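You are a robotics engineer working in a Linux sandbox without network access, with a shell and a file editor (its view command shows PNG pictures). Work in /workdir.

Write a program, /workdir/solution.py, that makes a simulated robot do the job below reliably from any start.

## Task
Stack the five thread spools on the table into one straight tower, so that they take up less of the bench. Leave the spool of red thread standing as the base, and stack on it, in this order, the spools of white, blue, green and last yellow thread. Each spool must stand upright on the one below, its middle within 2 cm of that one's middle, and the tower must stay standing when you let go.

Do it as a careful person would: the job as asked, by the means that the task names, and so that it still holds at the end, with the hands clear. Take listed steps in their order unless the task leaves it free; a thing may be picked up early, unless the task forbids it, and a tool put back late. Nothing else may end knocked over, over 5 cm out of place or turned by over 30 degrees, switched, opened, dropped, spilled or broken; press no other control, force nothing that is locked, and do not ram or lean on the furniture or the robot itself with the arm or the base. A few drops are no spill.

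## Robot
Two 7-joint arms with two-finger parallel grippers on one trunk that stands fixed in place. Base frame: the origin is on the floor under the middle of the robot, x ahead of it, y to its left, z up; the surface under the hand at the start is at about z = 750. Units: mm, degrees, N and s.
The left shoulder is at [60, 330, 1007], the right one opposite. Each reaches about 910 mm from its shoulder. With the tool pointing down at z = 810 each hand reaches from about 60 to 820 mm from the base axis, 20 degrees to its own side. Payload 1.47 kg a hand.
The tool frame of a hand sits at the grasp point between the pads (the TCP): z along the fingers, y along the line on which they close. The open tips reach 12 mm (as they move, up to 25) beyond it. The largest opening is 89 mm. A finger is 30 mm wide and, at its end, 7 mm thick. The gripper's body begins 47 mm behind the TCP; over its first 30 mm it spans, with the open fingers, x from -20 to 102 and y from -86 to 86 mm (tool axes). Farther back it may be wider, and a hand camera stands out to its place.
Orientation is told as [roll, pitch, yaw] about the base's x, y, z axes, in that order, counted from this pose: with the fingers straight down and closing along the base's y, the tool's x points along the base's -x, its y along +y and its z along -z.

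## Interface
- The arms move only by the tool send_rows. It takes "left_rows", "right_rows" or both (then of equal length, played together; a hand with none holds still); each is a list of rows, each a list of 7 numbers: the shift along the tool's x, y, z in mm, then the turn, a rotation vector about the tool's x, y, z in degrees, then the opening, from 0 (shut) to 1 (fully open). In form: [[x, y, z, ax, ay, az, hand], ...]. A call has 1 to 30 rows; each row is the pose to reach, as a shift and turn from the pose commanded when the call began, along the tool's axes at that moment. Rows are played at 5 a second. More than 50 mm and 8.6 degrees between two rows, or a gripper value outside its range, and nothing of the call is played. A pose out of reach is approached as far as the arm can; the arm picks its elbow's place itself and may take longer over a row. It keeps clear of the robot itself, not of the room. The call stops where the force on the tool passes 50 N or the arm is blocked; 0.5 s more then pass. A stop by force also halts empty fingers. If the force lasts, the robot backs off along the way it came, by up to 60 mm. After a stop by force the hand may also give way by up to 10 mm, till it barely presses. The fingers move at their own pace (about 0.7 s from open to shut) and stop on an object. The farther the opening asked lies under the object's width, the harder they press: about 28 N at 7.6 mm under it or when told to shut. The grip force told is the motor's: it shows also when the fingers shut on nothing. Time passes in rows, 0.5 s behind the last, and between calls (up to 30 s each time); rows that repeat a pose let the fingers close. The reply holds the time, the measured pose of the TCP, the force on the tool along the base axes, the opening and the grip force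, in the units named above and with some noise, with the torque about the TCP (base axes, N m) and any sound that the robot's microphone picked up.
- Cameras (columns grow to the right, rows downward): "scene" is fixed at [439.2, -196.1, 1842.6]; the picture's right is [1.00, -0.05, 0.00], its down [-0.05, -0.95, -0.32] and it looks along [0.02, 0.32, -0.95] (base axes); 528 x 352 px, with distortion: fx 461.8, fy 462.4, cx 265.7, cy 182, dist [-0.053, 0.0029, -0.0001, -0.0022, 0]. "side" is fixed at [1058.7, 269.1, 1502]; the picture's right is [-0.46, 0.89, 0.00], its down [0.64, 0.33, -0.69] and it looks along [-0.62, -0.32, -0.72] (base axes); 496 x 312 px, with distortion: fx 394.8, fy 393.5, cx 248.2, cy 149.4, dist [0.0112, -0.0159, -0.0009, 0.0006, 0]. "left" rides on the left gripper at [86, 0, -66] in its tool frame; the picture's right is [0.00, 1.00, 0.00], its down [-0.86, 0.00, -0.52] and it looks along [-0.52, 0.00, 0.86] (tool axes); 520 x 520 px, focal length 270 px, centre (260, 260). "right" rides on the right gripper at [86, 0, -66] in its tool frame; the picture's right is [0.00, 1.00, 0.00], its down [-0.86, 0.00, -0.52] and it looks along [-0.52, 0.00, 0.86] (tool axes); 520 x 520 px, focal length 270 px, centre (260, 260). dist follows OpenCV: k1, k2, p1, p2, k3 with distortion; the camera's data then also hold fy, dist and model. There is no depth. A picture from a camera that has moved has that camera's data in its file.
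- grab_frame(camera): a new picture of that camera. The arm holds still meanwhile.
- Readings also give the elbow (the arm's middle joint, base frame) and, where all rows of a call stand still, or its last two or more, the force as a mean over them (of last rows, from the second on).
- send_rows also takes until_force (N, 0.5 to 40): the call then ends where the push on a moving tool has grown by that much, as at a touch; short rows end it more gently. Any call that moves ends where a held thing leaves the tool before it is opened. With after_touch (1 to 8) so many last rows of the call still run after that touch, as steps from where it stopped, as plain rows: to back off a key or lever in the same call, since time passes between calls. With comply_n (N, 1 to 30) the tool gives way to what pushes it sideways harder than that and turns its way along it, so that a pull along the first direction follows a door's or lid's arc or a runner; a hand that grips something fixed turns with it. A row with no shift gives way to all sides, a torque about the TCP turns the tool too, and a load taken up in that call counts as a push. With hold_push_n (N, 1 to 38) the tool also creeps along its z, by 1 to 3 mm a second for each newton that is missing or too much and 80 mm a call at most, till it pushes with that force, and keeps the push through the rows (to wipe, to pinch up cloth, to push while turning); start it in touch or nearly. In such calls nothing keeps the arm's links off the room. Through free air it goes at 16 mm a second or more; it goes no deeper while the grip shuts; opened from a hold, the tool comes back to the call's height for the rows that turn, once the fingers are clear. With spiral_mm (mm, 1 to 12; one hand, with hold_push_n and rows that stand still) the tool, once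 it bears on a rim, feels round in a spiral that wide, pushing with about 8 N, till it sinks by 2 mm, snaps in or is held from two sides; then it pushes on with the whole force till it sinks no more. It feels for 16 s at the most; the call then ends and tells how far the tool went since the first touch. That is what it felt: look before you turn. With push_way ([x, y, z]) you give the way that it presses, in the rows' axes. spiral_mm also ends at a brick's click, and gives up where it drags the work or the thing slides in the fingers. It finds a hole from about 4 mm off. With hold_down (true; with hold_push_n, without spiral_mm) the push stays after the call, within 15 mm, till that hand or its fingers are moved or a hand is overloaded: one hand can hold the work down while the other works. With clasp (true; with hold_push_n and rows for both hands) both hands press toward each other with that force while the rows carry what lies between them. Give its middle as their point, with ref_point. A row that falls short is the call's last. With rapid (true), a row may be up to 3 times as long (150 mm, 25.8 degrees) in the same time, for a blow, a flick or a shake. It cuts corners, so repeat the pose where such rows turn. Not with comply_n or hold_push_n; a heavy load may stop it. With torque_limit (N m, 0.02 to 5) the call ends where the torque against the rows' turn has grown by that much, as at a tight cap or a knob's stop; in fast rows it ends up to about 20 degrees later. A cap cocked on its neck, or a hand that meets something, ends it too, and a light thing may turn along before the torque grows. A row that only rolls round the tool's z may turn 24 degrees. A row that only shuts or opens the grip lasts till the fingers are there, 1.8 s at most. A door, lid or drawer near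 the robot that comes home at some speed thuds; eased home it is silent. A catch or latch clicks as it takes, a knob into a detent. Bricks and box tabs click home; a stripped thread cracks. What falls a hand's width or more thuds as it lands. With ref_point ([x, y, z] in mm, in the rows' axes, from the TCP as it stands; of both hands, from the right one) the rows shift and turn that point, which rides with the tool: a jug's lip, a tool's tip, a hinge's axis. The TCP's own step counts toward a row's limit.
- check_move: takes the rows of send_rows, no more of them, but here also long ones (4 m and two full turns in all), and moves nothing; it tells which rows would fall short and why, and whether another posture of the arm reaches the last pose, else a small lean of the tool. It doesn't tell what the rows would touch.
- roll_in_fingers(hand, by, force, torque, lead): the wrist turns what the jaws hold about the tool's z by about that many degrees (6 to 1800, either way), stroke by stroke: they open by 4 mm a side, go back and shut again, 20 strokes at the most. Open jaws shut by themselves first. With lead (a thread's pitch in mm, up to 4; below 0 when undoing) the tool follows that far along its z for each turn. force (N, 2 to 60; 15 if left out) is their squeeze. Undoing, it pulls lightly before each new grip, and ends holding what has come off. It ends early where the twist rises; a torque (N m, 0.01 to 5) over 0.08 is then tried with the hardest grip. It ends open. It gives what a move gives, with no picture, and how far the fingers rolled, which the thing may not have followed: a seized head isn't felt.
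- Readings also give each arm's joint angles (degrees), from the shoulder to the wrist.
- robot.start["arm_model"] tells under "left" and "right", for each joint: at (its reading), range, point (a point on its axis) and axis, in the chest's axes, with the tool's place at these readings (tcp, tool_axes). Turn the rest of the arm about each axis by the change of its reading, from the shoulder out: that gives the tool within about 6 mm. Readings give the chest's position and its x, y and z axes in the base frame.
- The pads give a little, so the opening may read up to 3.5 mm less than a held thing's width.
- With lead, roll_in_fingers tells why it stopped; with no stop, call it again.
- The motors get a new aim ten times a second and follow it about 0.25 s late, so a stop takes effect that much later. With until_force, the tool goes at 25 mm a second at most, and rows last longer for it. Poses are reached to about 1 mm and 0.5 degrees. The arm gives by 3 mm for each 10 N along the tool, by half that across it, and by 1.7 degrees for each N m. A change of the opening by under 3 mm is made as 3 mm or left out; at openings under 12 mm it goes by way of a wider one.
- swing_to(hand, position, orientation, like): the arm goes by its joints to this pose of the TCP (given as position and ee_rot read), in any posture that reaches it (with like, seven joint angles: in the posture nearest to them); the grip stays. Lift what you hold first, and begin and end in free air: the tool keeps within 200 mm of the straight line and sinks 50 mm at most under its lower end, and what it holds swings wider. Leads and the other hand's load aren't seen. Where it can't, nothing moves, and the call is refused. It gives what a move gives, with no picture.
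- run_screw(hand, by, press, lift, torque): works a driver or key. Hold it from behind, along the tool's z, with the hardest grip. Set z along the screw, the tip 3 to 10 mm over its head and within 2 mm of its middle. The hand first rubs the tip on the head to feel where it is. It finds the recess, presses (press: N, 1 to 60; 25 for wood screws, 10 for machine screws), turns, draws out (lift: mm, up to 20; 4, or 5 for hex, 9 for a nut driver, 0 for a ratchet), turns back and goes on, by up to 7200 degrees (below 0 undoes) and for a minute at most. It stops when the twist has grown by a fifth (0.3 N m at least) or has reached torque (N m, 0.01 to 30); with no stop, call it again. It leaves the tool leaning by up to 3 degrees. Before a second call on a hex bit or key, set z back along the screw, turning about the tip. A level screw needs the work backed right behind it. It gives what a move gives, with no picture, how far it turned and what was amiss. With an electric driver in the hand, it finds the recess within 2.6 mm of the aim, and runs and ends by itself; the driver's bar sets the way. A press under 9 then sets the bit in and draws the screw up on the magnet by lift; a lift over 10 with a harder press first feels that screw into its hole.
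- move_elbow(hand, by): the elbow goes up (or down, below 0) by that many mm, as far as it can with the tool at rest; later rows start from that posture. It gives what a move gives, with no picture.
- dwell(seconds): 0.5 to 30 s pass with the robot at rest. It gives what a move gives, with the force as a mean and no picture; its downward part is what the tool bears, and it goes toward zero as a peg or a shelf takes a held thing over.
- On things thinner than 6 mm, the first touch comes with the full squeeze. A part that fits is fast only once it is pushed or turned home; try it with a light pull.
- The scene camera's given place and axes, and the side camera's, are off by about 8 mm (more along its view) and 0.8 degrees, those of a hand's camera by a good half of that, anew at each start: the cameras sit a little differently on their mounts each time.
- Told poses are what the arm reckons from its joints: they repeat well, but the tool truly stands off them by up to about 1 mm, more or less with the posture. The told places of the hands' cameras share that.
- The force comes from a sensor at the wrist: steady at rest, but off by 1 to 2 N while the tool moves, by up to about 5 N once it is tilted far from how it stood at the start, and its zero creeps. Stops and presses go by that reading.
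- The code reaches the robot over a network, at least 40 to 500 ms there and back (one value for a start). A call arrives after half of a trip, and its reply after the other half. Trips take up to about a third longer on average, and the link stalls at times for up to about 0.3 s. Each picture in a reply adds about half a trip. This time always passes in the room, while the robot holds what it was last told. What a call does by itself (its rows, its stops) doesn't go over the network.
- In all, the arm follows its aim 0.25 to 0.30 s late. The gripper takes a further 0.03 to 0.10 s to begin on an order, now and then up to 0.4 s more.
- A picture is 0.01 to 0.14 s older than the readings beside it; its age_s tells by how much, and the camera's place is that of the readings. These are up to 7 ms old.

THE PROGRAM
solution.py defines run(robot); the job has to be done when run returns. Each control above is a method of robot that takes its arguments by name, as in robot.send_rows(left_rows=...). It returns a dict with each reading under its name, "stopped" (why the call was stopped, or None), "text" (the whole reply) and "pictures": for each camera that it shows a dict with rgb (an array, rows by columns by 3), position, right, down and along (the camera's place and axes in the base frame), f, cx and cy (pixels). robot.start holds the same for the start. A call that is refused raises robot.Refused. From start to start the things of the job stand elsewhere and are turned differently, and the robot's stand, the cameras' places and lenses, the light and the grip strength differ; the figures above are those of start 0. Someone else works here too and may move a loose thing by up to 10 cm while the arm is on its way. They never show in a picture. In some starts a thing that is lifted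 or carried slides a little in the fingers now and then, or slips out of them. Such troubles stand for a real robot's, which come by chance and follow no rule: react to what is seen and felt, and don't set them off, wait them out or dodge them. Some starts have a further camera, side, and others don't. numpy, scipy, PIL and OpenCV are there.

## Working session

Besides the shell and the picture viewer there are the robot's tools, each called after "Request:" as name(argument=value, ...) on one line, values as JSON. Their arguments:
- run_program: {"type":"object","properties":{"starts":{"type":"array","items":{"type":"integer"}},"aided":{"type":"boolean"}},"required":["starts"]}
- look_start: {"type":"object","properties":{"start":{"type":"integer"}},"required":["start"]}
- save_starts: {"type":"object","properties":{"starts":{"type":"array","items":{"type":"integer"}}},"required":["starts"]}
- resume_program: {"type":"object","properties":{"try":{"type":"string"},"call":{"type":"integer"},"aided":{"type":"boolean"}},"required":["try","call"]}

Start 0 reads:
time_s: 0.0
left_position: [413.4, 337.3, 1024.7]
left_ee_rot: [0.0, 0.0, 0.0]
left_wrist_force: [0.0, 0.0, 0.0]
left_wrist_torque: [0.0, 0.0, 0.0]
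left_opening: 88.8
left_finger_force: 0.1
left_joint angles: [-53.8, -34.6, 41.4, 129.9, 22.6, 78.4, 157.4]
left_elbow: [9.0, 201.0, 1270.8]
right_position: [506.2, -588.2, 978.1]
right_ee_rot: [0.0, 0.1, 0.0]
right_wrist_force: [0.0, 0.0, 0.0]
right_wrist_torque: [0.0, 0.0, 0.0]
right_opening: 88.8
right_finger_force: 0.1
right_joint angles: [4.5, 10.4, -37.3, 104.7, 6.8, 67.1, 145.0]
right_elbow: [156.0, -353.9, 1288.2]
chest position: [0.0, 0.1, 1006.9]
chest axes: [[1.0, -0.0002, 0.0], [0.0002, 1.0, 0.0], [0.0, 0.0, 1.0]]
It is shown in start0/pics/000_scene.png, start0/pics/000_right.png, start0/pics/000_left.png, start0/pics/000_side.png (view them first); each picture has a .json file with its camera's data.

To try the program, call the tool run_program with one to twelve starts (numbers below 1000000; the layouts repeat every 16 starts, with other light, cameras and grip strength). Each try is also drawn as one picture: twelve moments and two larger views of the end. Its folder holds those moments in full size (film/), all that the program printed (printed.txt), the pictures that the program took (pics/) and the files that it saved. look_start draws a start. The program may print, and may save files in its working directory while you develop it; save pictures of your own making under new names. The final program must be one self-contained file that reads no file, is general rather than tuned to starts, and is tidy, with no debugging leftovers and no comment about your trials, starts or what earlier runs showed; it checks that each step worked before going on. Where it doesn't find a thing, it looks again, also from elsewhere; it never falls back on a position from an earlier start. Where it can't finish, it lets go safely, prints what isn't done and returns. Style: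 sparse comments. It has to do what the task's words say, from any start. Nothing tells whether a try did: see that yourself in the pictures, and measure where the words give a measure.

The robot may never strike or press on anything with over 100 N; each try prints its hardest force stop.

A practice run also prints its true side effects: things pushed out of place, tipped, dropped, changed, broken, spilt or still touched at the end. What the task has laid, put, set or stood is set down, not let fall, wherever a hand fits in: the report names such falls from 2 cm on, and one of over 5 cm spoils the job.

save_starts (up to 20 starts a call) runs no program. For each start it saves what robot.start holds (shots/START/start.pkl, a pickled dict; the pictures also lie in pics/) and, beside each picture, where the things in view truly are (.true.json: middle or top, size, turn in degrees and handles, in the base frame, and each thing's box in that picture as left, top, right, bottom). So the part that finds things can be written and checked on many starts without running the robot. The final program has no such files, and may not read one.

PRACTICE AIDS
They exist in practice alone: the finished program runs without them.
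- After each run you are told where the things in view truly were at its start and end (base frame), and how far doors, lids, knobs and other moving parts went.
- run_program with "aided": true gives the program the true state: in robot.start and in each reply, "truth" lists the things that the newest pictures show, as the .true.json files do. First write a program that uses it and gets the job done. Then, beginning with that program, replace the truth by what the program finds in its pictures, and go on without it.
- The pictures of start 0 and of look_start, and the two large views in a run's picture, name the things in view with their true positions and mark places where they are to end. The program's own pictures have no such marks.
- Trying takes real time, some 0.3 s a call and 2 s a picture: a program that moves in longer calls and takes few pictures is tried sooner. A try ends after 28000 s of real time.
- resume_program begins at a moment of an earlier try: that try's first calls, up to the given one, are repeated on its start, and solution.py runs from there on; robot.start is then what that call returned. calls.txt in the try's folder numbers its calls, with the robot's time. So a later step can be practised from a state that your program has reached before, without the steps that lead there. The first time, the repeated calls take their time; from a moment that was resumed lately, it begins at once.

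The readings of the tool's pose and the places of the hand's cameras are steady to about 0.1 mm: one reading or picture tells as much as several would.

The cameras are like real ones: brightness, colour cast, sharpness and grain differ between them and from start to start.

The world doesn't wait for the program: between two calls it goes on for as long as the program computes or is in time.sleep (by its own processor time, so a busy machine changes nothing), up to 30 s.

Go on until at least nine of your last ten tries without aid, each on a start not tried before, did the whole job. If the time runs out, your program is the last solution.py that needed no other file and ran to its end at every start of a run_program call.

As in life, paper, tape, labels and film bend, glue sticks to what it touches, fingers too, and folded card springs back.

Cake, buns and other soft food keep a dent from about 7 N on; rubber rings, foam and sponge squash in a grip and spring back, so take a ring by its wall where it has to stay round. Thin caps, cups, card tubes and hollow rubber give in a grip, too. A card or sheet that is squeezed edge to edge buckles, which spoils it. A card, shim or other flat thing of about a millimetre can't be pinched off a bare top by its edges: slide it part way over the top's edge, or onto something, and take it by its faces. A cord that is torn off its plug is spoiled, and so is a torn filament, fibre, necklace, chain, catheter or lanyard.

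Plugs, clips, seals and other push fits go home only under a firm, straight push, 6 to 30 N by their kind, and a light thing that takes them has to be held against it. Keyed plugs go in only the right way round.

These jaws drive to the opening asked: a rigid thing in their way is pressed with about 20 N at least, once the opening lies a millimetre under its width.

```bash
cd /workdir; ls -laR . | head -60; cat start0/pics/*.json
```

```text
.:
total 16
drwxr-xr-x  4 agent agent 4096 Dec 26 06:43 .
drwxr-xr-x 22 root  root  4096 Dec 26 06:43 ..
drwxr-xr-x  2 agent agent 4096 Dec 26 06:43 pics
drwxr-xr-x  3 agent agent 4096 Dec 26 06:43 start0

./pics:
total 8
drwxr-xr-x 2 agent agent 4096 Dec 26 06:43 .
drwxr-xr-x 4 agent agent 4096 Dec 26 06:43 ..

./start0:
total 12
drwxr-xr-x 3 agent agent 4096 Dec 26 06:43 .
drwxr-xr-x 4 agent agent 4096 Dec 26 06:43 ..
drwxr-xr-x 2 agent agent 4096 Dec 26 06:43 pics

./start0/pics:
total 1240
drwxr-xr-x 2 agent agent   4096 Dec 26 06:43 .
drwxr-xr-x 3 agent agent   4096 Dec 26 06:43 ..
-rw-r--r-- 1 agent agent    193 Jan  1  1970 000_left.json
-rw-r--r-- 1 agent agent 368117 Jan  1  1970 000_left.png
-rw-r--r-- 1 agent agent    193 Jan  1  1970 000_right.json
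-rw-r--r-- 1 agent agent 378950 Jan  1  1970 000_right.png
-rw-r--r-- 1 agent agent    273 Jan  1  1970 000_scene.json
-rw-r--r-- 1 agent agent 259546 Jan  1  1970 000_scene.png
-rw-r--r-- 1 agent agent    274 Jan  1  1970 000_side.json
-rw-r--r-- 1 agent agent 231442 Jan  1  1970 000_side.png
{"position": [326.4, 337.2, 1090.9], "right": [-0.0007, 1.0, 0.0004], "down": [0.8559, 0.0004, 0.5171], "along": [0.5171, 0.0007, -0.8559], "f": 269.6, "cx": 260.0, "cy": 260.0, "age_s": 0.028}{"position": [419.8, -588.6, 1044.2], "right": [-0.0015, 1.0, 0.0004], "down": [0.8567, 0.001, 0.5158], "along": [0.5158, 0.0011, -0.8567], "f": 269.6, "cx": 260.0, "cy": 260.0, "age_s": 0.048}{"position": [439.2, -196.1, 1842.6], "right": [0.9987, -0.0505, 0.0], "down": [-0.0478, -0.9467, -0.3184], "along": [0.0161, 0.318, -0.948], "f": 461.8, "cx": 265.7, "cy": 182.0, "fy": 462.4, "dist": [-0.053, 0.0029, -0.0001, -0.0022, 0], "model": "radial", "age_s": 0.06}{"position": [1058.7, 269.1, 1502.0], "right": [-0.4589, 0.8885, 0.0], "down": [0.641, 0.331, -0.6925], "along": [-0.6153, -0.3178, -0.7214], "f": 394.8, "cx": 248.2, "cy": 149.4, "fy": 393.5, "dist": [0.0112, -0.0159, -0.0009, 0.0006, 0], "model": "radial", "age_s": 0.098}
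```

View /workdir/start0/pics/000_scene.png

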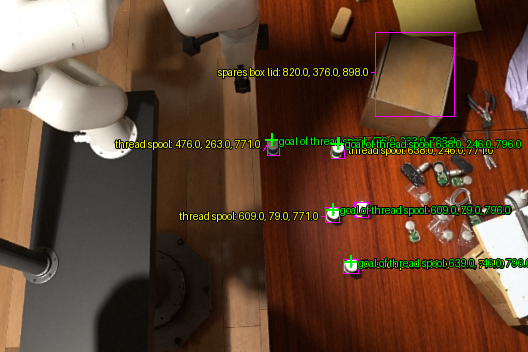

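View /workdir/start0/pics/000_right.png

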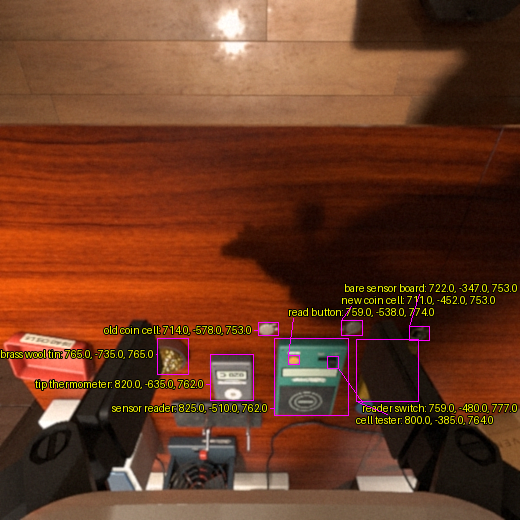

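View /workdir/start0/pics/000_left.png

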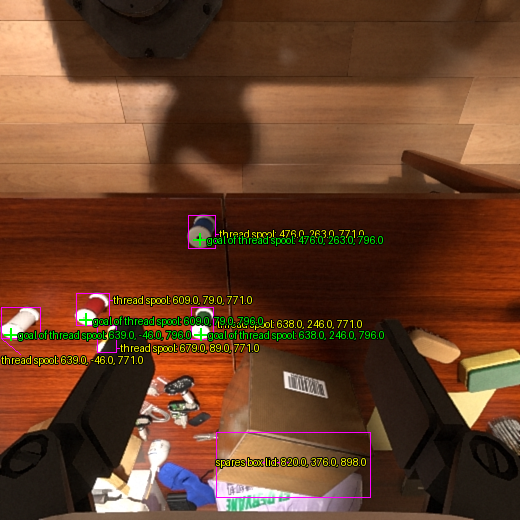

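View /workdir/start0/pics/000_side.png

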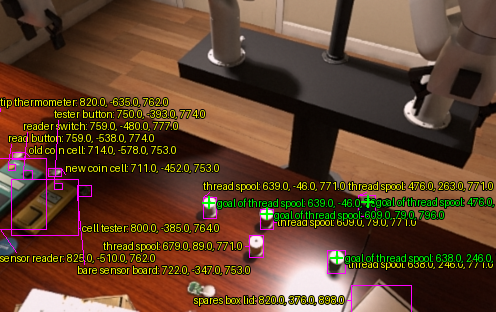

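Request:
save_starts(starts=[0,1,2,3,4,5,6,7,8,9,10,11,12,13,14,15])

```text
shots/0: start.pkl, pics/000_scene.true.json, pics/000_right.true.json, pics/000_left.true.json, pics/000_side.true.json
shots/1: start.pkl, pics/000_scene.true.json, pics/000_right.true.json, pics/000_left.true.json, pics/000_side.true.json
shots/2: start.pkl, pics/000_scene.true.json, pics/000_right.true.json, pics/000_left.true.json, pics/000_side.true.json
shots/3: start.pkl, pics/000_scene.true.json, pics/000_right.true.json, pics/000_left.true.json, pics/000_side.true.json
shots/4: start.pkl, pics/000_scene.true.json, pics/000_right.true.json, pics/000_left.true.json, pics/000_side.true.json
shots/5: start.pkl, pics/000_scene.true.json, pics/000_right.true.json, pics/000_left.true.json, pics/000_side.true.json
shots/6: start.pkl, pics/000_scene.true.json, pics/000_right.true.json, pics/000_left.true.json, pics/000_side.true.json
shots/7: start.pkl, pics/000_scene.true.json, pics/000_right.true.json, pics/000_left.true.json, pics/000_side.true.json
shots/8: start.pkl, pics/000_scene.true.json, pics/000_right.true.json, pics/000_left.true.json, pics/000_side.true.json
shots/9: start.pkl, pics/000_scene.true.json, pics/000_right.true.json, pics/000_left.true.json, pics/000_side.true.json
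shots/10: start.pkl, pics/000_scene.true.json, pics/000_right.true.json, pics/000_left.true.json, pics/000_side.true.json
shots/11: start.pkl, pics/000_scene.true.json, pics/000_right.true.json, pics/000_left.true.json, pics/000_side.true.json
shots/12: start.pkl, pics/000_scene.true.json, pics/000_right.true.json, pics/000_left.true.json, pics/000_side.true.json
shots/13: start.pkl, pics/000_scene.true.json, pics/000_right.true.json, pics/000_left.true.json, pics/000_side.true.json
shots/14: start.pkl, pics/000_scene.true.json, pics/000_right.true.json, pics/000_left.true.json, pics/000_side.true.json
shots/15: start.pkl, pics/000_scene.true.json, pics/000_right.true.json, pics/000_left.true.json, pics/000_side.true.json
```

```bash
cd /workdir; ls shots/0 shots/0/pics; cat shots/0/pics/000_scene.true.json; echo; python3 -c "
import pickle
s=pickle.load(open('shots/0/start.pkl','rb'))
for k,v in s.items():
    if k=='pictures':
        for c,p in v.items(): print(c,{a:(b if a!='rgb' else b.shape) for a,b in p.items()})
    else: print(k,repr(v))
"; nproc; python3 -c "import cv2,scipy,numpy;print(cv2.__version__,scipy.__version__,numpy.__version__)"; pip list 2>/dev/null
```

```text
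shots/0:
pics
start.pkl

shots/0/pics:
000_left.json
000_left.png
000_left.true.json
000_right.json
000_right.png
000_right.true.json
000_scene.json
000_scene.png
000_scene.true.json
000_side.json
000_side.png
000_side.true.json
{"time_s": 0.0, "things": [{"name": "thread spool", "centre": [639.0, -46.0, 771.0], "size": [28.0, 28.0, 43.0], "yaw": -36.0, "tilt": 0, "foot_top_z": [750.0, 793.0], "box": [343, 259, 358, 273]}, {"name": "thread spool", "centre": [609.0, 79.0, 771.0], "size": [28.0, 28.0, 43.0], "yaw": 7.0, "tilt": 0, "foot_top_z": [750.0, 793.0], "box": [325, 207, 339, 222]}, {"name": "thread spool", "centre": [476.0, 263.0, 771.0], "size": [28.0, 28.0, 43.0], "yaw": 77.0, "tilt": 0, "foot_top_z": [750.0, 793.0], "box": [267, 139, 279, 155]}, {"name": "thread spool", "centre": [638.0, 246.0, 771.0], "size": [28.0, 28.0, 43.0], "yaw": -2.0, "tilt": 0, "foot_top_z": [750.0, 793.0], "box": [331, 142, 344, 158]}, {"name": "thread spool", "centre": [679.0, 89.0, 771.0], "size": [28.0, 28.0, 43.0], "yaw": -174.0, "tilt": 0, "foot_top_z": [750.0, 793.0], "box": [354, 202, 368, 217]}, {"name": "old coin cell", "centre": [714.0, -578.0, 753.0], "size": [29.0, 24.0, 5.0], "yaw": 110.0, "tilt": 0, "foot_top_z": [750.0, 755.0]}, {"name": "read button", "centre": [759.0, -538.0, 774.0], "handles": [[759.0, -538.0, 776.0]], "moves": "slides", "axis": [0.0, 0.0, -1.0], "now": -0.0, "shut_open": [0.0, 2.0]}, {"name": "new coin cell", "centre": [711.0, -452.0, 753.0], "size": [29.0, 24.0, 5.0], "yaw": -50.0, "tilt": 0, "foot_top_z": [750.0, 755.0]}, {"name": "reader switch", "centre": [759.0, -480.0, 777.0], "handles": [[759.0, -480.0, 779.0]], "moves": "slides", "axis": [0.0, -1.0, 0.0], "now": 0.0, "shut_open": [0.0, 12.0]}, {"name": "brass wool tin", "centre": [765.0, -735.0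, 765.0], "size": [60.0, 60.0, 30.0], "yaw": -90.0, "tilt": 0, "foot_top_z": [750.0, 780.0]}, {"name": "tester button", "centre": [750.0, -393.0, 774.0], "handles": [[750.0, -393.0, 776.0]], "moves": "slides", "axis": [0.0, 0.01, -1.0], "now": -0.0, "shut_open": [0.0, 2.0]}, {"name": "tip thermometer", "centre": [820.0, -635.0, 762.0], "size": [66.0, 100.0, 25.0], "yaw": -90.0, "tilt": 0, "foot_top_z": [750.0, 775.0]}, {"name": "sensor reader", "centre": [825.0, -510.0, 762.0], "size": [105.0, 185.0, 24.0], "yaw": -90.0, "tilt": 0, "foot_top_z": [750.0, 774.0]}, {"name": "bare sensor board", "centre": [722.0, -347.0, 753.0], "size": [27.0, 24.0, 6.0], "yaw": -95.0, "tilt": 1, "foot_top_z": [750.0, 756.0]}, {"name": "cell tester", "centre": [800.0, -385.0, 764.0], "size": [66.0, 135.0, 28.0], "yaw": -90.0, "tilt": 0, "foot_top_z": [750.0, 778.0]}, {"name": "spares box lid", "centre": [820.0, 376.0, 898.0], "handles": [[788.0, 297.0, 900.0]], "moves": "turns", "axis": [-0.93, 0.36, 0.0], "pivot": [857.0, 475.0, 899.0], "now": -0.0, "shut_open": [0.0, 150.0], "box": [375, 32, 454, 116]}]}
stopped None
text 'time_s: 0.0\nleft_position: [413.4, 337.3, 1024.7]\nleft_ee_rot: [0.0, 0.0, 0.0]\nleft_wrist_force: [0.0, 0.0, 0.0]\nleft_wrist_torque: [0.0, 0.0, 0.0]\nleft_opening: 88.8\nleft_finger_force: 0.1\nleft_joint angles: [-53.8, -34.6, 41.4, 129.9, 22.6, 78.4, 157.4]\nleft_elbow: [9.0, 201.0, 1270.8]\nright_position: [506.2, -588.2, 978.1]\nright_ee_rot: [0.0, 0.1, 0.0]\nright_wrist_force: [0.0, 0.0, 0.0]\nright_wrist_torque: [0.0, 0.0, 0.0]\nright_opening: 88.8\nright_finger_force: 0.1\nright_joint angles: [4.5, 10.4, -37.3, 104.7, 6.8, 67.1, 145.0]\nright_elbow: [156.0, -353.9, 1288.2]\nchest position: [0.0, 0.1, 1006.9]\nchest axes: [[1.0, -0.0002, 0.0], [0.0002, 1.0, 0.0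], [0.0, 0.0, 1.0]]'
time_s 0.0
left_position [413.4, 337.3, 1024.7]
left_ee_rot [0.0, 0.0, 0.0]
left_wrist_force [0.0, 0.0, 0.0]
left_wrist_torque [0.0, 0.0, 0.0]
left_opening 88.8
left_finger_force 0.1
left_joint angles [-53.8, -34.6, 41.4, 129.9, 22.6, 78.4, 157.4]
left_elbow [9.0, 201.0, 1270.8]
right_position [506.2, -588.2, 978.1]
right_ee_rot [0.0, 0.1, 0.0]
right_wrist_force [0.0, 0.0, 0.0]
right_wrist_torque [0.0, 0.0, 0.0]
right_opening 88.8
right_finger_force 0.1
right_joint angles [4.5, 10.4, -37.3, 104.7, 6.8, 67.1, 145.0]
right_elbow [156.0, -353.9, 1288.2]
chest position [0.0, 0.1, 1006.9]
chest axes [[1.0, -0.0002, 0.0], [0.0002, 1.0, 0.0], [0.0, 0.0, 1.0]]
scene {'position': array([ 439.2, -196.1, 1842.6]), 'right': array([ 0.9987, -0.0505,  0.    ]), 'down': array([-0.0478, -0.9467, -0.3184]), 'along': array([ 0.0161,  0.318 , -0.948 ]), 'f': 461.8, 'cx': 265.7, 'cy': 182.0, 'fy': 462.4, 'dist': array([-0.053 ,  0.0029, -0.0001, -0.0022,  0.    ]), 'model': 'radial', 'age_s': 0.06, 'rgb': (352, 528, 3)}
right {'position': array([ 419.8, -588.6, 1044.2]), 'right': array([-1.5e-03,  1.0e+00,  4.0e-04]), 'down': array([0.8567, 0.001 , 0.5158]), 'along': array([ 0.5158,  0.0011, -0.8567]), 'f': 269.6, 'cx': 260.0, 'cy': 260.0, 'age_s': 0.048, 'rgb': (520, 520, 3)}
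left {'position': array([ 326.4,  337.2, 1090.9]), 'right': array([-7.e-04,  1.e+00,  4.e-04]), 'down': array([8.559e-01, 4.000e-04, 5.171e-01]), 'along': array([ 5.171e-01,  7.000e-04, -8.559e-01]), 'f': 269.6, 'cx': 260.0, 'cy': 260.0, 'age_s': 0.028, 'rgb': (520, 520, 3)}
side {'position': array([1058.7,  269.1, 1502. ]), 'right': array([-0.4589,  0.8885,  0.    ]), 'down': array([ 0.641 ,  0.331 , -0.6925]), 'along': array([-0.6153, -0.3178, -0.7214]), 'f': 394.8, 'cx': 248.2, 'cy': 149.4, 'fy': 393.5, 'dist': array([ 0.0112, -0.0159, -0.0009,  0.0006,  0.    ]), 'model': 'radial', 'age_s': 0.098, 'rgb': (312, 496, 3)}
arm_model {'left': {'at': [-53.83, -34.6, 41.44, 129.9, 22.58, 78.4, 157.4], 'range': [[-175.0, 175.0], [-116.0, 118.0], [-175.0, 175.0], [-3.0, 181.0], [-175.0, 175.0], [-95.0, 178.0], [-175.0, 175.0]], 'point': [[60.0, 330.0, 0.0], [60.0, 330.0, 0.0], [-38.2, 195.7, 241.2], [9.0, 201.3, 263.5], [343.4, 308.3, 264.7], [343.4, 308.3, 264.7], [413.6, 337.5, 167.6]], 'axis': [[0.0, 0.0, -1.0], [-0.8073, 0.5902, 0.0], [0.3352, 0.4585, -0.8231], [-0.2836, 0.8822, 0.3759], [-0.9043, -0.3765, 0.2013], [-0.3844, 0.9232, -0.0002], [0.0002, 0.0003, 1.0]], 'slides': [False, False, False, False, False, False, False], 'tcp': [413.5, 337.5, 17.8], 'tool_axes': [[-1.0, -0.0001, 0.0002], [-0.0001, 1.0, -0.0003], [-0.0002, -0.0003, -1.0]]}, 'right': {'at': [4.51, 10.43, -37.27, 104.75, 6.79, 67.15, 145.0], 'range': [[-175.0, 175.0], [-116.0, 118.0], [-175.0, 175.0], [-3.0, 181.0], [-175.0, 175.0], [-95.0, 178.0], [-175.0, 175.0]], 'point': [[60.0, -330.0, 0.0], [60.0, -330.0, 0.0], [112.9, -325.8, 288.2], [156.3, -354.3, 280.6], [444.7, -544.7, 218.0], [444.7, -544.7, 218.0], [506.8, -588.3, 120.9]], 'axis': [[0.0, 0.0, 1.0], [-0.0786, 0.9969, 0.0], [0.1805, 0.0142, 0.9835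], [0.5311, 0.8402, -0.1096], [0.7547, -0.5279, -0.3896], [0.5729, 0.8196, -0.0008], [-0.0016, 0.0001, -1.0]], 'slides': [False, False, False, False, False, False, False], 'tcp': [506.6, -588.2, -28.9], 'tool_axes': [[-1.0, -0.0009, 0.0016], [-0.0009, 1.0, 0.0001], [-0.0016, 0.0001, -1.0]]}}
2
4.12.0 1.16.1 2.3.5
```

```bash
cd /workdir; cat > an.py <<'E'
import pickle,json,glob,numpy as np,cv2
for i in range(16):
    s=pickle.load(open(f'shots/{i}/start.pkl','rb'))
    print(i,list(s['pictures']),s['left_position'],s['left_ee_rot'],s['right_position'],s['right_ee_rot'],s['chest position'],s['pictures']['scene']['position'],s['pictures']['scene']['rgb'].shape,s['pictures']['scene']['f'])
    t=json.load(open(f'shots/{i}/pics/000_scene.true.json'))['things']
    for x in t:
        if 'spool' in x['name']: print('   ',x['centre'],x['size'],x['foot_top_z'],x.get('box'))
    print('   ',[ (x['name'],x['centre']) for x in t if 'spool' not in x['name'] and x['name'] in('spares box lid','cell tester')],len(t))
E
python3 an.py
cat > mont.py <<'E'
import pickle,sys,numpy as np,cv2
cam=sys.argv[1]; ids=list(map(int,sys.argv[3:]))
ims=[]
for i in ids:
    s=pickle.load(open(f'shots/{i}/start.pkl','rb'))
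    if cam not in s['pictures']: continue
    im=s['pictures'][cam]['rgb'][:,:,::-1].copy()
    c=np.zeros((520 if cam in('left','right') else 400,620 if cam not in('left','right') else 520,3),np.uint8); h,w=min(im.shape[0],c.shape[0]),min(im.shape[1],c.shape[1]); c[:h,:w]=im[:h,:w]
    cv2.putText(c,str(i),(5,20),0,.7,(0,255,255),2); ims.append(c)
while len(ims)%3: ims.append(ims[0]*0)
cv2.imwrite(sys.argv[2],np.vstack([np.hstack(ims[k:k+3]) for k in range(0,len(ims),3)]))
E
python3 mont.py scene pics/m_scene.png 0 1 2 3 4 5 6 7 8; python3 mont.py left pics/m_left.png 0 1 2 3 4 5
```

```text
0 ['scene', 'right', 'left', 'side'] [413.4, 337.3, 1024.7] [0.0, 0.0, 0.0] [506.2, -588.2, 978.1] [0.0, 0.1, 0.0] [0.0, 0.1, 1006.9] [ 439.2 -196.1 1842.6] (352, 528, 3) 461.8
    [639.0, -46.0, 771.0] [28.0, 28.0, 43.0] [750.0, 793.0] [343, 259, 358, 273]
    [609.0, 79.0, 771.0] [28.0, 28.0, 43.0] [750.0, 793.0] [325, 207, 339, 222]
    [476.0, 263.0, 771.0] [28.0, 28.0, 43.0] [750.0, 793.0] [267, 139, 279, 155]
    [638.0, 246.0, 771.0] [28.0, 28.0, 43.0] [750.0, 793.0] [331, 142, 344, 158]
    [679.0, 89.0, 771.0] [28.0, 28.0, 43.0] [750.0, 793.0] [354, 202, 368, 217]
    [('cell tester', [800.0, -385.0, 764.0]), ('spares box lid', [820.0, 376.0, 898.0])] 16
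1 ['scene', 'right', 'left', 'side'] [406.8, 220.8, 1078.9] [0.0, 0.0, 0.0] [543.5, -234.2, 984.8] [-0.1, 0.0, 0.1] [0.1, -0.1, 1007.0] [ 320.9  -93.6 1640.5] (352, 528, 3) 439.1
    [619.0, -19.0, 771.0] [28.0, 28.0, 43.0] [750.0, 793.0] [290, 215, 305, 234]
    [580.0, 97.0, 771.0] [28.0, 28.0, 43.0] [750.0, 793.0] [233, 207, 247, 226]
    [681.0, -36.0, 771.0] [28.0, 28.0, 43.0] [750.0, 793.0] [309, 194, 325, 214]
    [806.0, 49.0, 771.0] [28.0, 28.0, 43.0] [750.0, 793.0] [299, 133, 313, 153]
    [752.0, -118.0, 771.0] [28.0, 28.0, 43.0] [750.0, 793.0] [356, 184, 373, 202]
    [] 10
2 ['scene', 'right', 'left', 'side'] [469.5, 278.1, 1002.2] [0.0, -0.1, 0.0] [441.4, -138.4, 992.6] [0.0, 0.0, 0.0] [-0.0, 0.0, 1006.9] [ 717.4  156.3 1633.8] (352, 528, 3) 373.3
    [709.0, 36.0, 771.0] [28.0, 28.0, 43.0] [750.0, 793.0] [223, 247, 236, 261]
    [611.0, -122.0, 771.0] [28.0, 28.0, 43.0] [750.0, 793.0] [196, 173, 210, 189]
    [680.0, 86.0, 771.0] [28.0, 28.0, 43.0] [750.0, 793.0] [248, 250, 260, 264]
    [736.0, 196.0, 771.0] [28.0, 28.0, 43.0] [750.0, 793.0] [272, 301, 285, 315]
    [668.0, -140.0, 771.0] [28.0, 28.0, 43.0] [750.0, 793.0] [174, 188, 190, 204]
    [] 5
3 ['scene', 'right', 'left', 'side'] [441.6, 137.3, 1037.4] [0.0, 0.0, -0.1] [436.1, -260.2, 1055.3] [0.0, 0.0, 0.0] [0.2, -0.2, 1007.2] [ 636.2 -110.  1698.6] (352, 528, 3) 374.2
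    [662.0, -170.0, 771.0] [28.0, 28.0, 43.0] [750.0, 793.0] [240, 297, 252, 311]
    [745.0, -21.0, 771.0] [28.0, 28.0, 43.0] [750.0, 793.0] [311, 297, 325, 311]
    [462.0, 109.0, 771.0] [28.0, 28.0, 43.0] [750.0, 793.0] [299, 170, 311, 185]
    [568.0, -55.0, 771.0] [28.0, 28.0, 43.0] [750.0, 793.0] [263, 239, 275, 252]
    [627.0, -101.0, 771.0] [28.0, 28.0, 43.0] [750.0, 793.0] [259, 270, 270, 282]
    [('spares box lid', [820.0, 326.0, 898.0])] 7
4 ['scene', 'right', 'left', 'side'] [464.7, 236.1, 992.8] [0.0, 0.0, 0.0] [433.8, -162.3, 1058.5] [0.0, -0.1, -0.1] [-0.1, 0.1, 1006.9] [ 781.4  250.1 1657.8] (352, 528, 3) 376.8
    [880.0, -84.0, 771.0] [28.0, 28.0, 43.0] [750.0, 793.0] [173, 198, 187, 214]
    [808.0, 226.0, 771.0] [28.0, 28.0, 43.0] [750.0, 793.0] [243, 314, 256, 327]
    [670.0, -23.0, 771.0] [28.0, 28.0, 43.0] [750.0, 793.0] [263, 192, 274, 208]
    [796.0, 172.0, 771.0] [28.0, 28.0, 43.0] [750.0, 793.0] [240, 288, 253, 302]
    [712.0, -133.0, 771.0] [28.0, 28.0, 43.0] [750.0, 793.0] [232, 160, 244, 176]
    [('spares box lid', [870.0, 376.0, 898.0])] 6
5 ['scene', 'right', 'left', 'side'] [486.1, 222.5, 1002.0] [0.0, -0.1, 0.0] [570.7, -251.1, 1001.2] [0.2, 0.0, 0.0] [-0.1, -0.1, 1006.9] [ 619.2  212.7 1680.7] (352, 528, 3) 461.8
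    [817.0, 89.0, 771.0] [28.0, 28.0, 43.0] [750.0, 793.0] [135, 263, 155, 278]
    [560.0, 213.0, 771.0] [28.0, 28.0, 43.0] [750.0, 793.0] [285, 262, 302, 277]
    [727.0, -38.0, 771.0] [28.0, 28.0, 43.0] [750.0, 793.0] [152, 184, 171, 201]
    [657.0, 75.0, 771.0] [28.0, 28.0, 43.0] [750.0, 793.0] [209, 220, 225, 236]
    [805.0, -112.0, 771.0] [28.0, 28.0, 43.0] [750.0, 793.0] [101, 167, 122, 185]
    [('cell tester', [900.0, -385.0, 764.0])] 10
6 ['scene', 'right', 'left', 'side'] [450.5, 194.6, 996.4] [0.0, 0.0, -0.1] [470.3, -643.2, 1049.3] [0.0, 0.0, 0.0] [0.1, -0.1, 1007.1] [ 722.5 -202.9 1875.5] (352, 528, 3) 426.5
    [719.0, -235.0, 771.0] [28.0, 28.0, 43.0] [750.0, 793.0] [257, 296, 269, 307]
    [692.0, 215.0, 771.0] [28.0, 28.0, 43.0] [750.0, 793.0] [337, 144, 349, 159]
    [706.0, 311.0, 771.0] [28.0, 28.0, 43.0] [750.0, 793.0] [358, 119, 370, 134]
    [576.0, 76.0, 771.0] [28.0, 28.0, 43.0] [750.0, 793.0] [274, 164, 285, 179]
    [801.0, 22.0, 771.0] [28.0, 28.0, 43.0] [750.0, 793.0] [336, 226, 349, 239]
    [] 9
7 ['scene', 'right', 'left', 'side'] [378.4, 99.5, 1068.6] [0.0, 0.0, 0.0] [323.5, -631.4, 1035.4] [0.0, 0.0, 0.0] [-0.1, -0.1, 1007.0] [ 584.5   -2.4 1822.4] (352, 528, 3) 379.5
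    [727.0, -264.0, 771.0] [28.0, 28.0, 43.0] [750.0, 793.0] [149, 250, 163, 260]
    [460.0, -158.0, 771.0] [28.0, 28.0, 43.0] [750.0, 793.0] [222, 173, 234, 185]
    [654.0, 219.0, 771.0] [28.0, 28.0, 43.0] [750.0, 793.0] [324, 289, 337, 302]
    [486.0, -110.0, 771.0] [28.0, 28.0, 43.0] [750.0, 793.0] [235, 189, 246, 200]
    [573.0, -22.0, 771.0] [28.0, 28.0, 43.0] [750.0, 793.0] [254, 230, 264, 240]
    [] 5
8 ['scene', 'right', 'left', 'side'] [434.4, 159.1, 1057.7] [0.0, 0.0, -0.1] [415.2, -204.6, 1057.3] [0.0, 0.0, -0.1] [0.1, -0.1, 1007.0] [ 793.2   33.3 1635.6] (352, 528, 3) 364.1
    [539.0, -156.0, 771.0] [28.0, 28.0, 43.0] [750.0, 793.0] [204, 188, 217, 204]
    [635.0, -176.0, 771.0] [28.0, 28.0, 43.0] [750.0, 793.0] [185, 224, 200, 239]
    [802.0, -79.0, 771.0] [28.0, 28.0, 43.0] [750.0, 793.0] [208, 305, 223, 319]
    [616.0, 21.0, 771.0] [28.0, 28.0, 43.0] [750.0, 793.0] [269, 232, 281, 247]
    [585.0, -36.0, 771.0] [28.0, 28.0, 43.0] [750.0, 793.0] [248, 215, 260, 230]
    [('spares box lid', [820.0, 326.0, 898.0])] 6
9 ['scene', 'right', 'left', 'side'] [560.8, 316.8, 985.2] [0.0, -0.1, 0.0] [453.1, -664.9, 1072.2] [-0.1, -0.1, 0.0] [-0.0, -0.1, 1006.9] [ 538.2  -94.2 1885.5] (352, 528, 3) 461.8
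    [727.0, -106.0, 771.0] [28.0, 28.0, 43.0] [750.0, 793.0] [335, 248, 349, 260]
    [594.0, -116.0, 771.0] [28.0, 28.0, 43.0] [750.0, 793.0] [280, 255, 293, 267]
    [676.0, 196.0, 771.0] [28.0, 28.0, 43.0] [750.0, 793.0] [307, 124, 320, 139]
    [674.0, 140.0, 771.0] [28.0, 28.0, 43.0] [750.0, 793.0] [308, 146, 320, 161]
    [694.0, 14.0, 771.0] [28.0, 28.0, 43.0] [750.0, 793.0] [318, 197, 332, 211]
    [('spares box lid', [920.0, 276.0, 898.0])] 8
10 ['scene', 'right', 'left', 'side'] [457.2, 276.5, 978.1] [0.0, -0.1, -0.1] [443.3, -133.1, 1018.0] [-0.1, -0.1, 0.1] [0.0, 0.0, 1007.1] [ 859.7  237.6 1636.7] (352, 528, 3) 402.1
    [831.0, 170.0, 771.0] [28.0, 28.0, 43.0] [750.0, 793.0] [242, 310, 256, 326]
    [608.0, -113.0, 771.0] [28.0, 28.0, 43.0] [750.0, 793.0] [213, 153, 227, 172]
    [807.0, 104.0, 771.0] [28.0, 28.0, 43.0] [750.0, 793.0] [225, 280, 240, 297]
    [607.0, 8.0, 771.0] [28.0, 28.0, 43.0] [750.0, 793.0] [253, 184, 266, 201]
    [641.0, 195.0, 771.0] [28.0, 28.0, 43.0] [750.0, 793.0] [308, 247, 323, 264]
    [] 5
11 ['scene', 'right', 'left', 'side'] [567.8, 213.2, 982.1] [-0.1, 0.0, 0.0] [376.7, -106.8, 1072.1] [0.0, 0.0, 0.0] [-0.0, 0.0, 1007.0] [ 625.1   -4.7 1642.4] (352, 528, 3) 404.5
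    [617.0, -126.0, 771.0] [28.0, 28.0, 43.0] [750.0, 793.0] [217, 272, 231, 287]
    [691.0, 103.0, 771.0] [28.0, 28.0, 43.0] [750.0, 793.0] [310, 210, 325, 223]
    [765.0, -39.0, 771.0] [28.0, 28.0, 43.0] [750.0, 793.0] [297, 283, 312, 299]
    [587.0, 170.0, 771.0] [28.0, 28.0, 43.0] [750.0, 793.0] [292, 155, 306, 171]
    [729.0, 23.0, 771.0] [28.0, 28.0, 43.0] [750.0, 793.0] [301, 250, 317, 264]
    [('spares box lid', [820.0, 326.0, 898.0])] 16
12 ['scene', 'right', 'left', 'side'] [385.9, 255.0, 1062.3] [0.0, -0.1, 0.0] [473.2, -639.2, 976.7] [-0.1, -0.1, -0.1] [0.0, 0.1, 1007.0] [ 722.3 -443.  1815.4] (352, 528, 3) 461.8
    [653.0, -171.0, 771.0] [28.0, 28.0, 43.0] [750.0, 793.0] [272, 302, 285, 319]
    [686.0, 195.0, 771.0] [28.0, 28.0, 43.0] [750.0, 793.0] [331, 178, 344, 195]
    [683.0, 256.0, 771.0] [28.0, 28.0, 43.0] [750.0, 793.0] [337, 159, 349, 176]
    [738.0, 130.0, 771.0] [28.0, 28.0, 43.0] [750.0, 793.0] [343, 204, 357, 221]
    [570.0, -38.0, 771.0] [28.0, 28.0, 43.0] [750.0, 793.0] [260, 240, 272, 256]
    [] 12
13 ['scene', 'right', 'left', 'side'] [563.6, 305.6, 1012.9] [0.0, 0.1, 0.1] [433.4, -163.9, 995.3] [0.0, 0.0, -0.1] [0.1, 0.2, 1007.0] [ 846.2  -99.9 1689.6] (352, 528, 3) 337.6
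    [649.0, 43.0, 771.0] [28.0, 28.0, 43.0] [750.0, 793.0] [266, 209, 276, 222]
    [815.0, -161.0, 771.0] [28.0, 28.0, 43.0] [750.0, 793.0] [235, 304, 247, 316]
    [765.0, 20.0, 771.0] [28.0, 28.0, 43.0] [750.0, 793.0] [282, 248, 294, 260]
    [625.0, 317.0, 771.0] [28.0, 28.0, 43.0] [750.0, 793.0] [336, 152, 348, 166]
    [770.0, -227.0, 771.0] [28.0, 28.0, 43.0] [750.0, 793.0] [203, 304, 217, 316]
    [('spares box lid', [870.0, 326.0, 898.0])] 9
14 ['scene', 'right', 'left', 'side'] [440.8, 140.4, 1030.4] [0.0, 0.0, 0.0] [443.1, -134.6, 1048.3] [0.0, 0.0, 0.0] [-0.2, 0.1, 1007.4] [ 583.8 -155.3 1660.4] (352, 528, 3) 461.8
    [644.0, -166.0, 771.0] [28.0, 28.0, 43.0] [750.0, 793.0] [286, 282, 302, 297]
    [806.0, 3.0, 771.0] [28.0, 28.0, 43.0] [750.0, 793.0] [364, 191, 383, 208]
    [752.0, 74.0, 771.0] [28.0, 28.0, 43.0] [750.0, 793.0] [335, 155, 353, 174]
    [592.0, 182.0, 771.0] [28.0, 28.0, 43.0] [750.0, 793.0] [255, 106, 269, 125]
    [742.0, -143.0, 771.0] [28.0, 28.0, 43.0] [750.0, 793.0] [336, 268, 355, 283]
    [] 5
15 ['scene', 'right', 'left', 'side'] [451.5, 100.0, 1014.1] [-0.1, 0.0, 0.0] [394.5, -242.1, 1076.2] [0.0, -0.1, 0.0] [0.2, -0.0, 1007.1] [ 624.1  -58.  1707.2] (352, 528, 3) 361.3
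    [718.0, -185.0, 771.0] [28.0, 28.0, 43.0] [750.0, 793.0] [227, 285, 240, 298]
    [796.0, 41.0, 771.0] [28.0, 28.0, 43.0] [750.0, 793.0] [321, 279, 335, 293]
    [717.0, -67.0, 771.0] [28.0, 28.0, 43.0] [750.0, 793.0] [271, 267, 282, 280]
    [522.0, 103.0, 771.0] [28.0, 28.0, 43.0] [750.0, 793.0] [301, 172, 314, 185]
    [572.0, -234.0, 771.0] [28.0, 28.0, 43.0] [750.0, 793.0] [187, 240, 201, 251]
    [] 5
```

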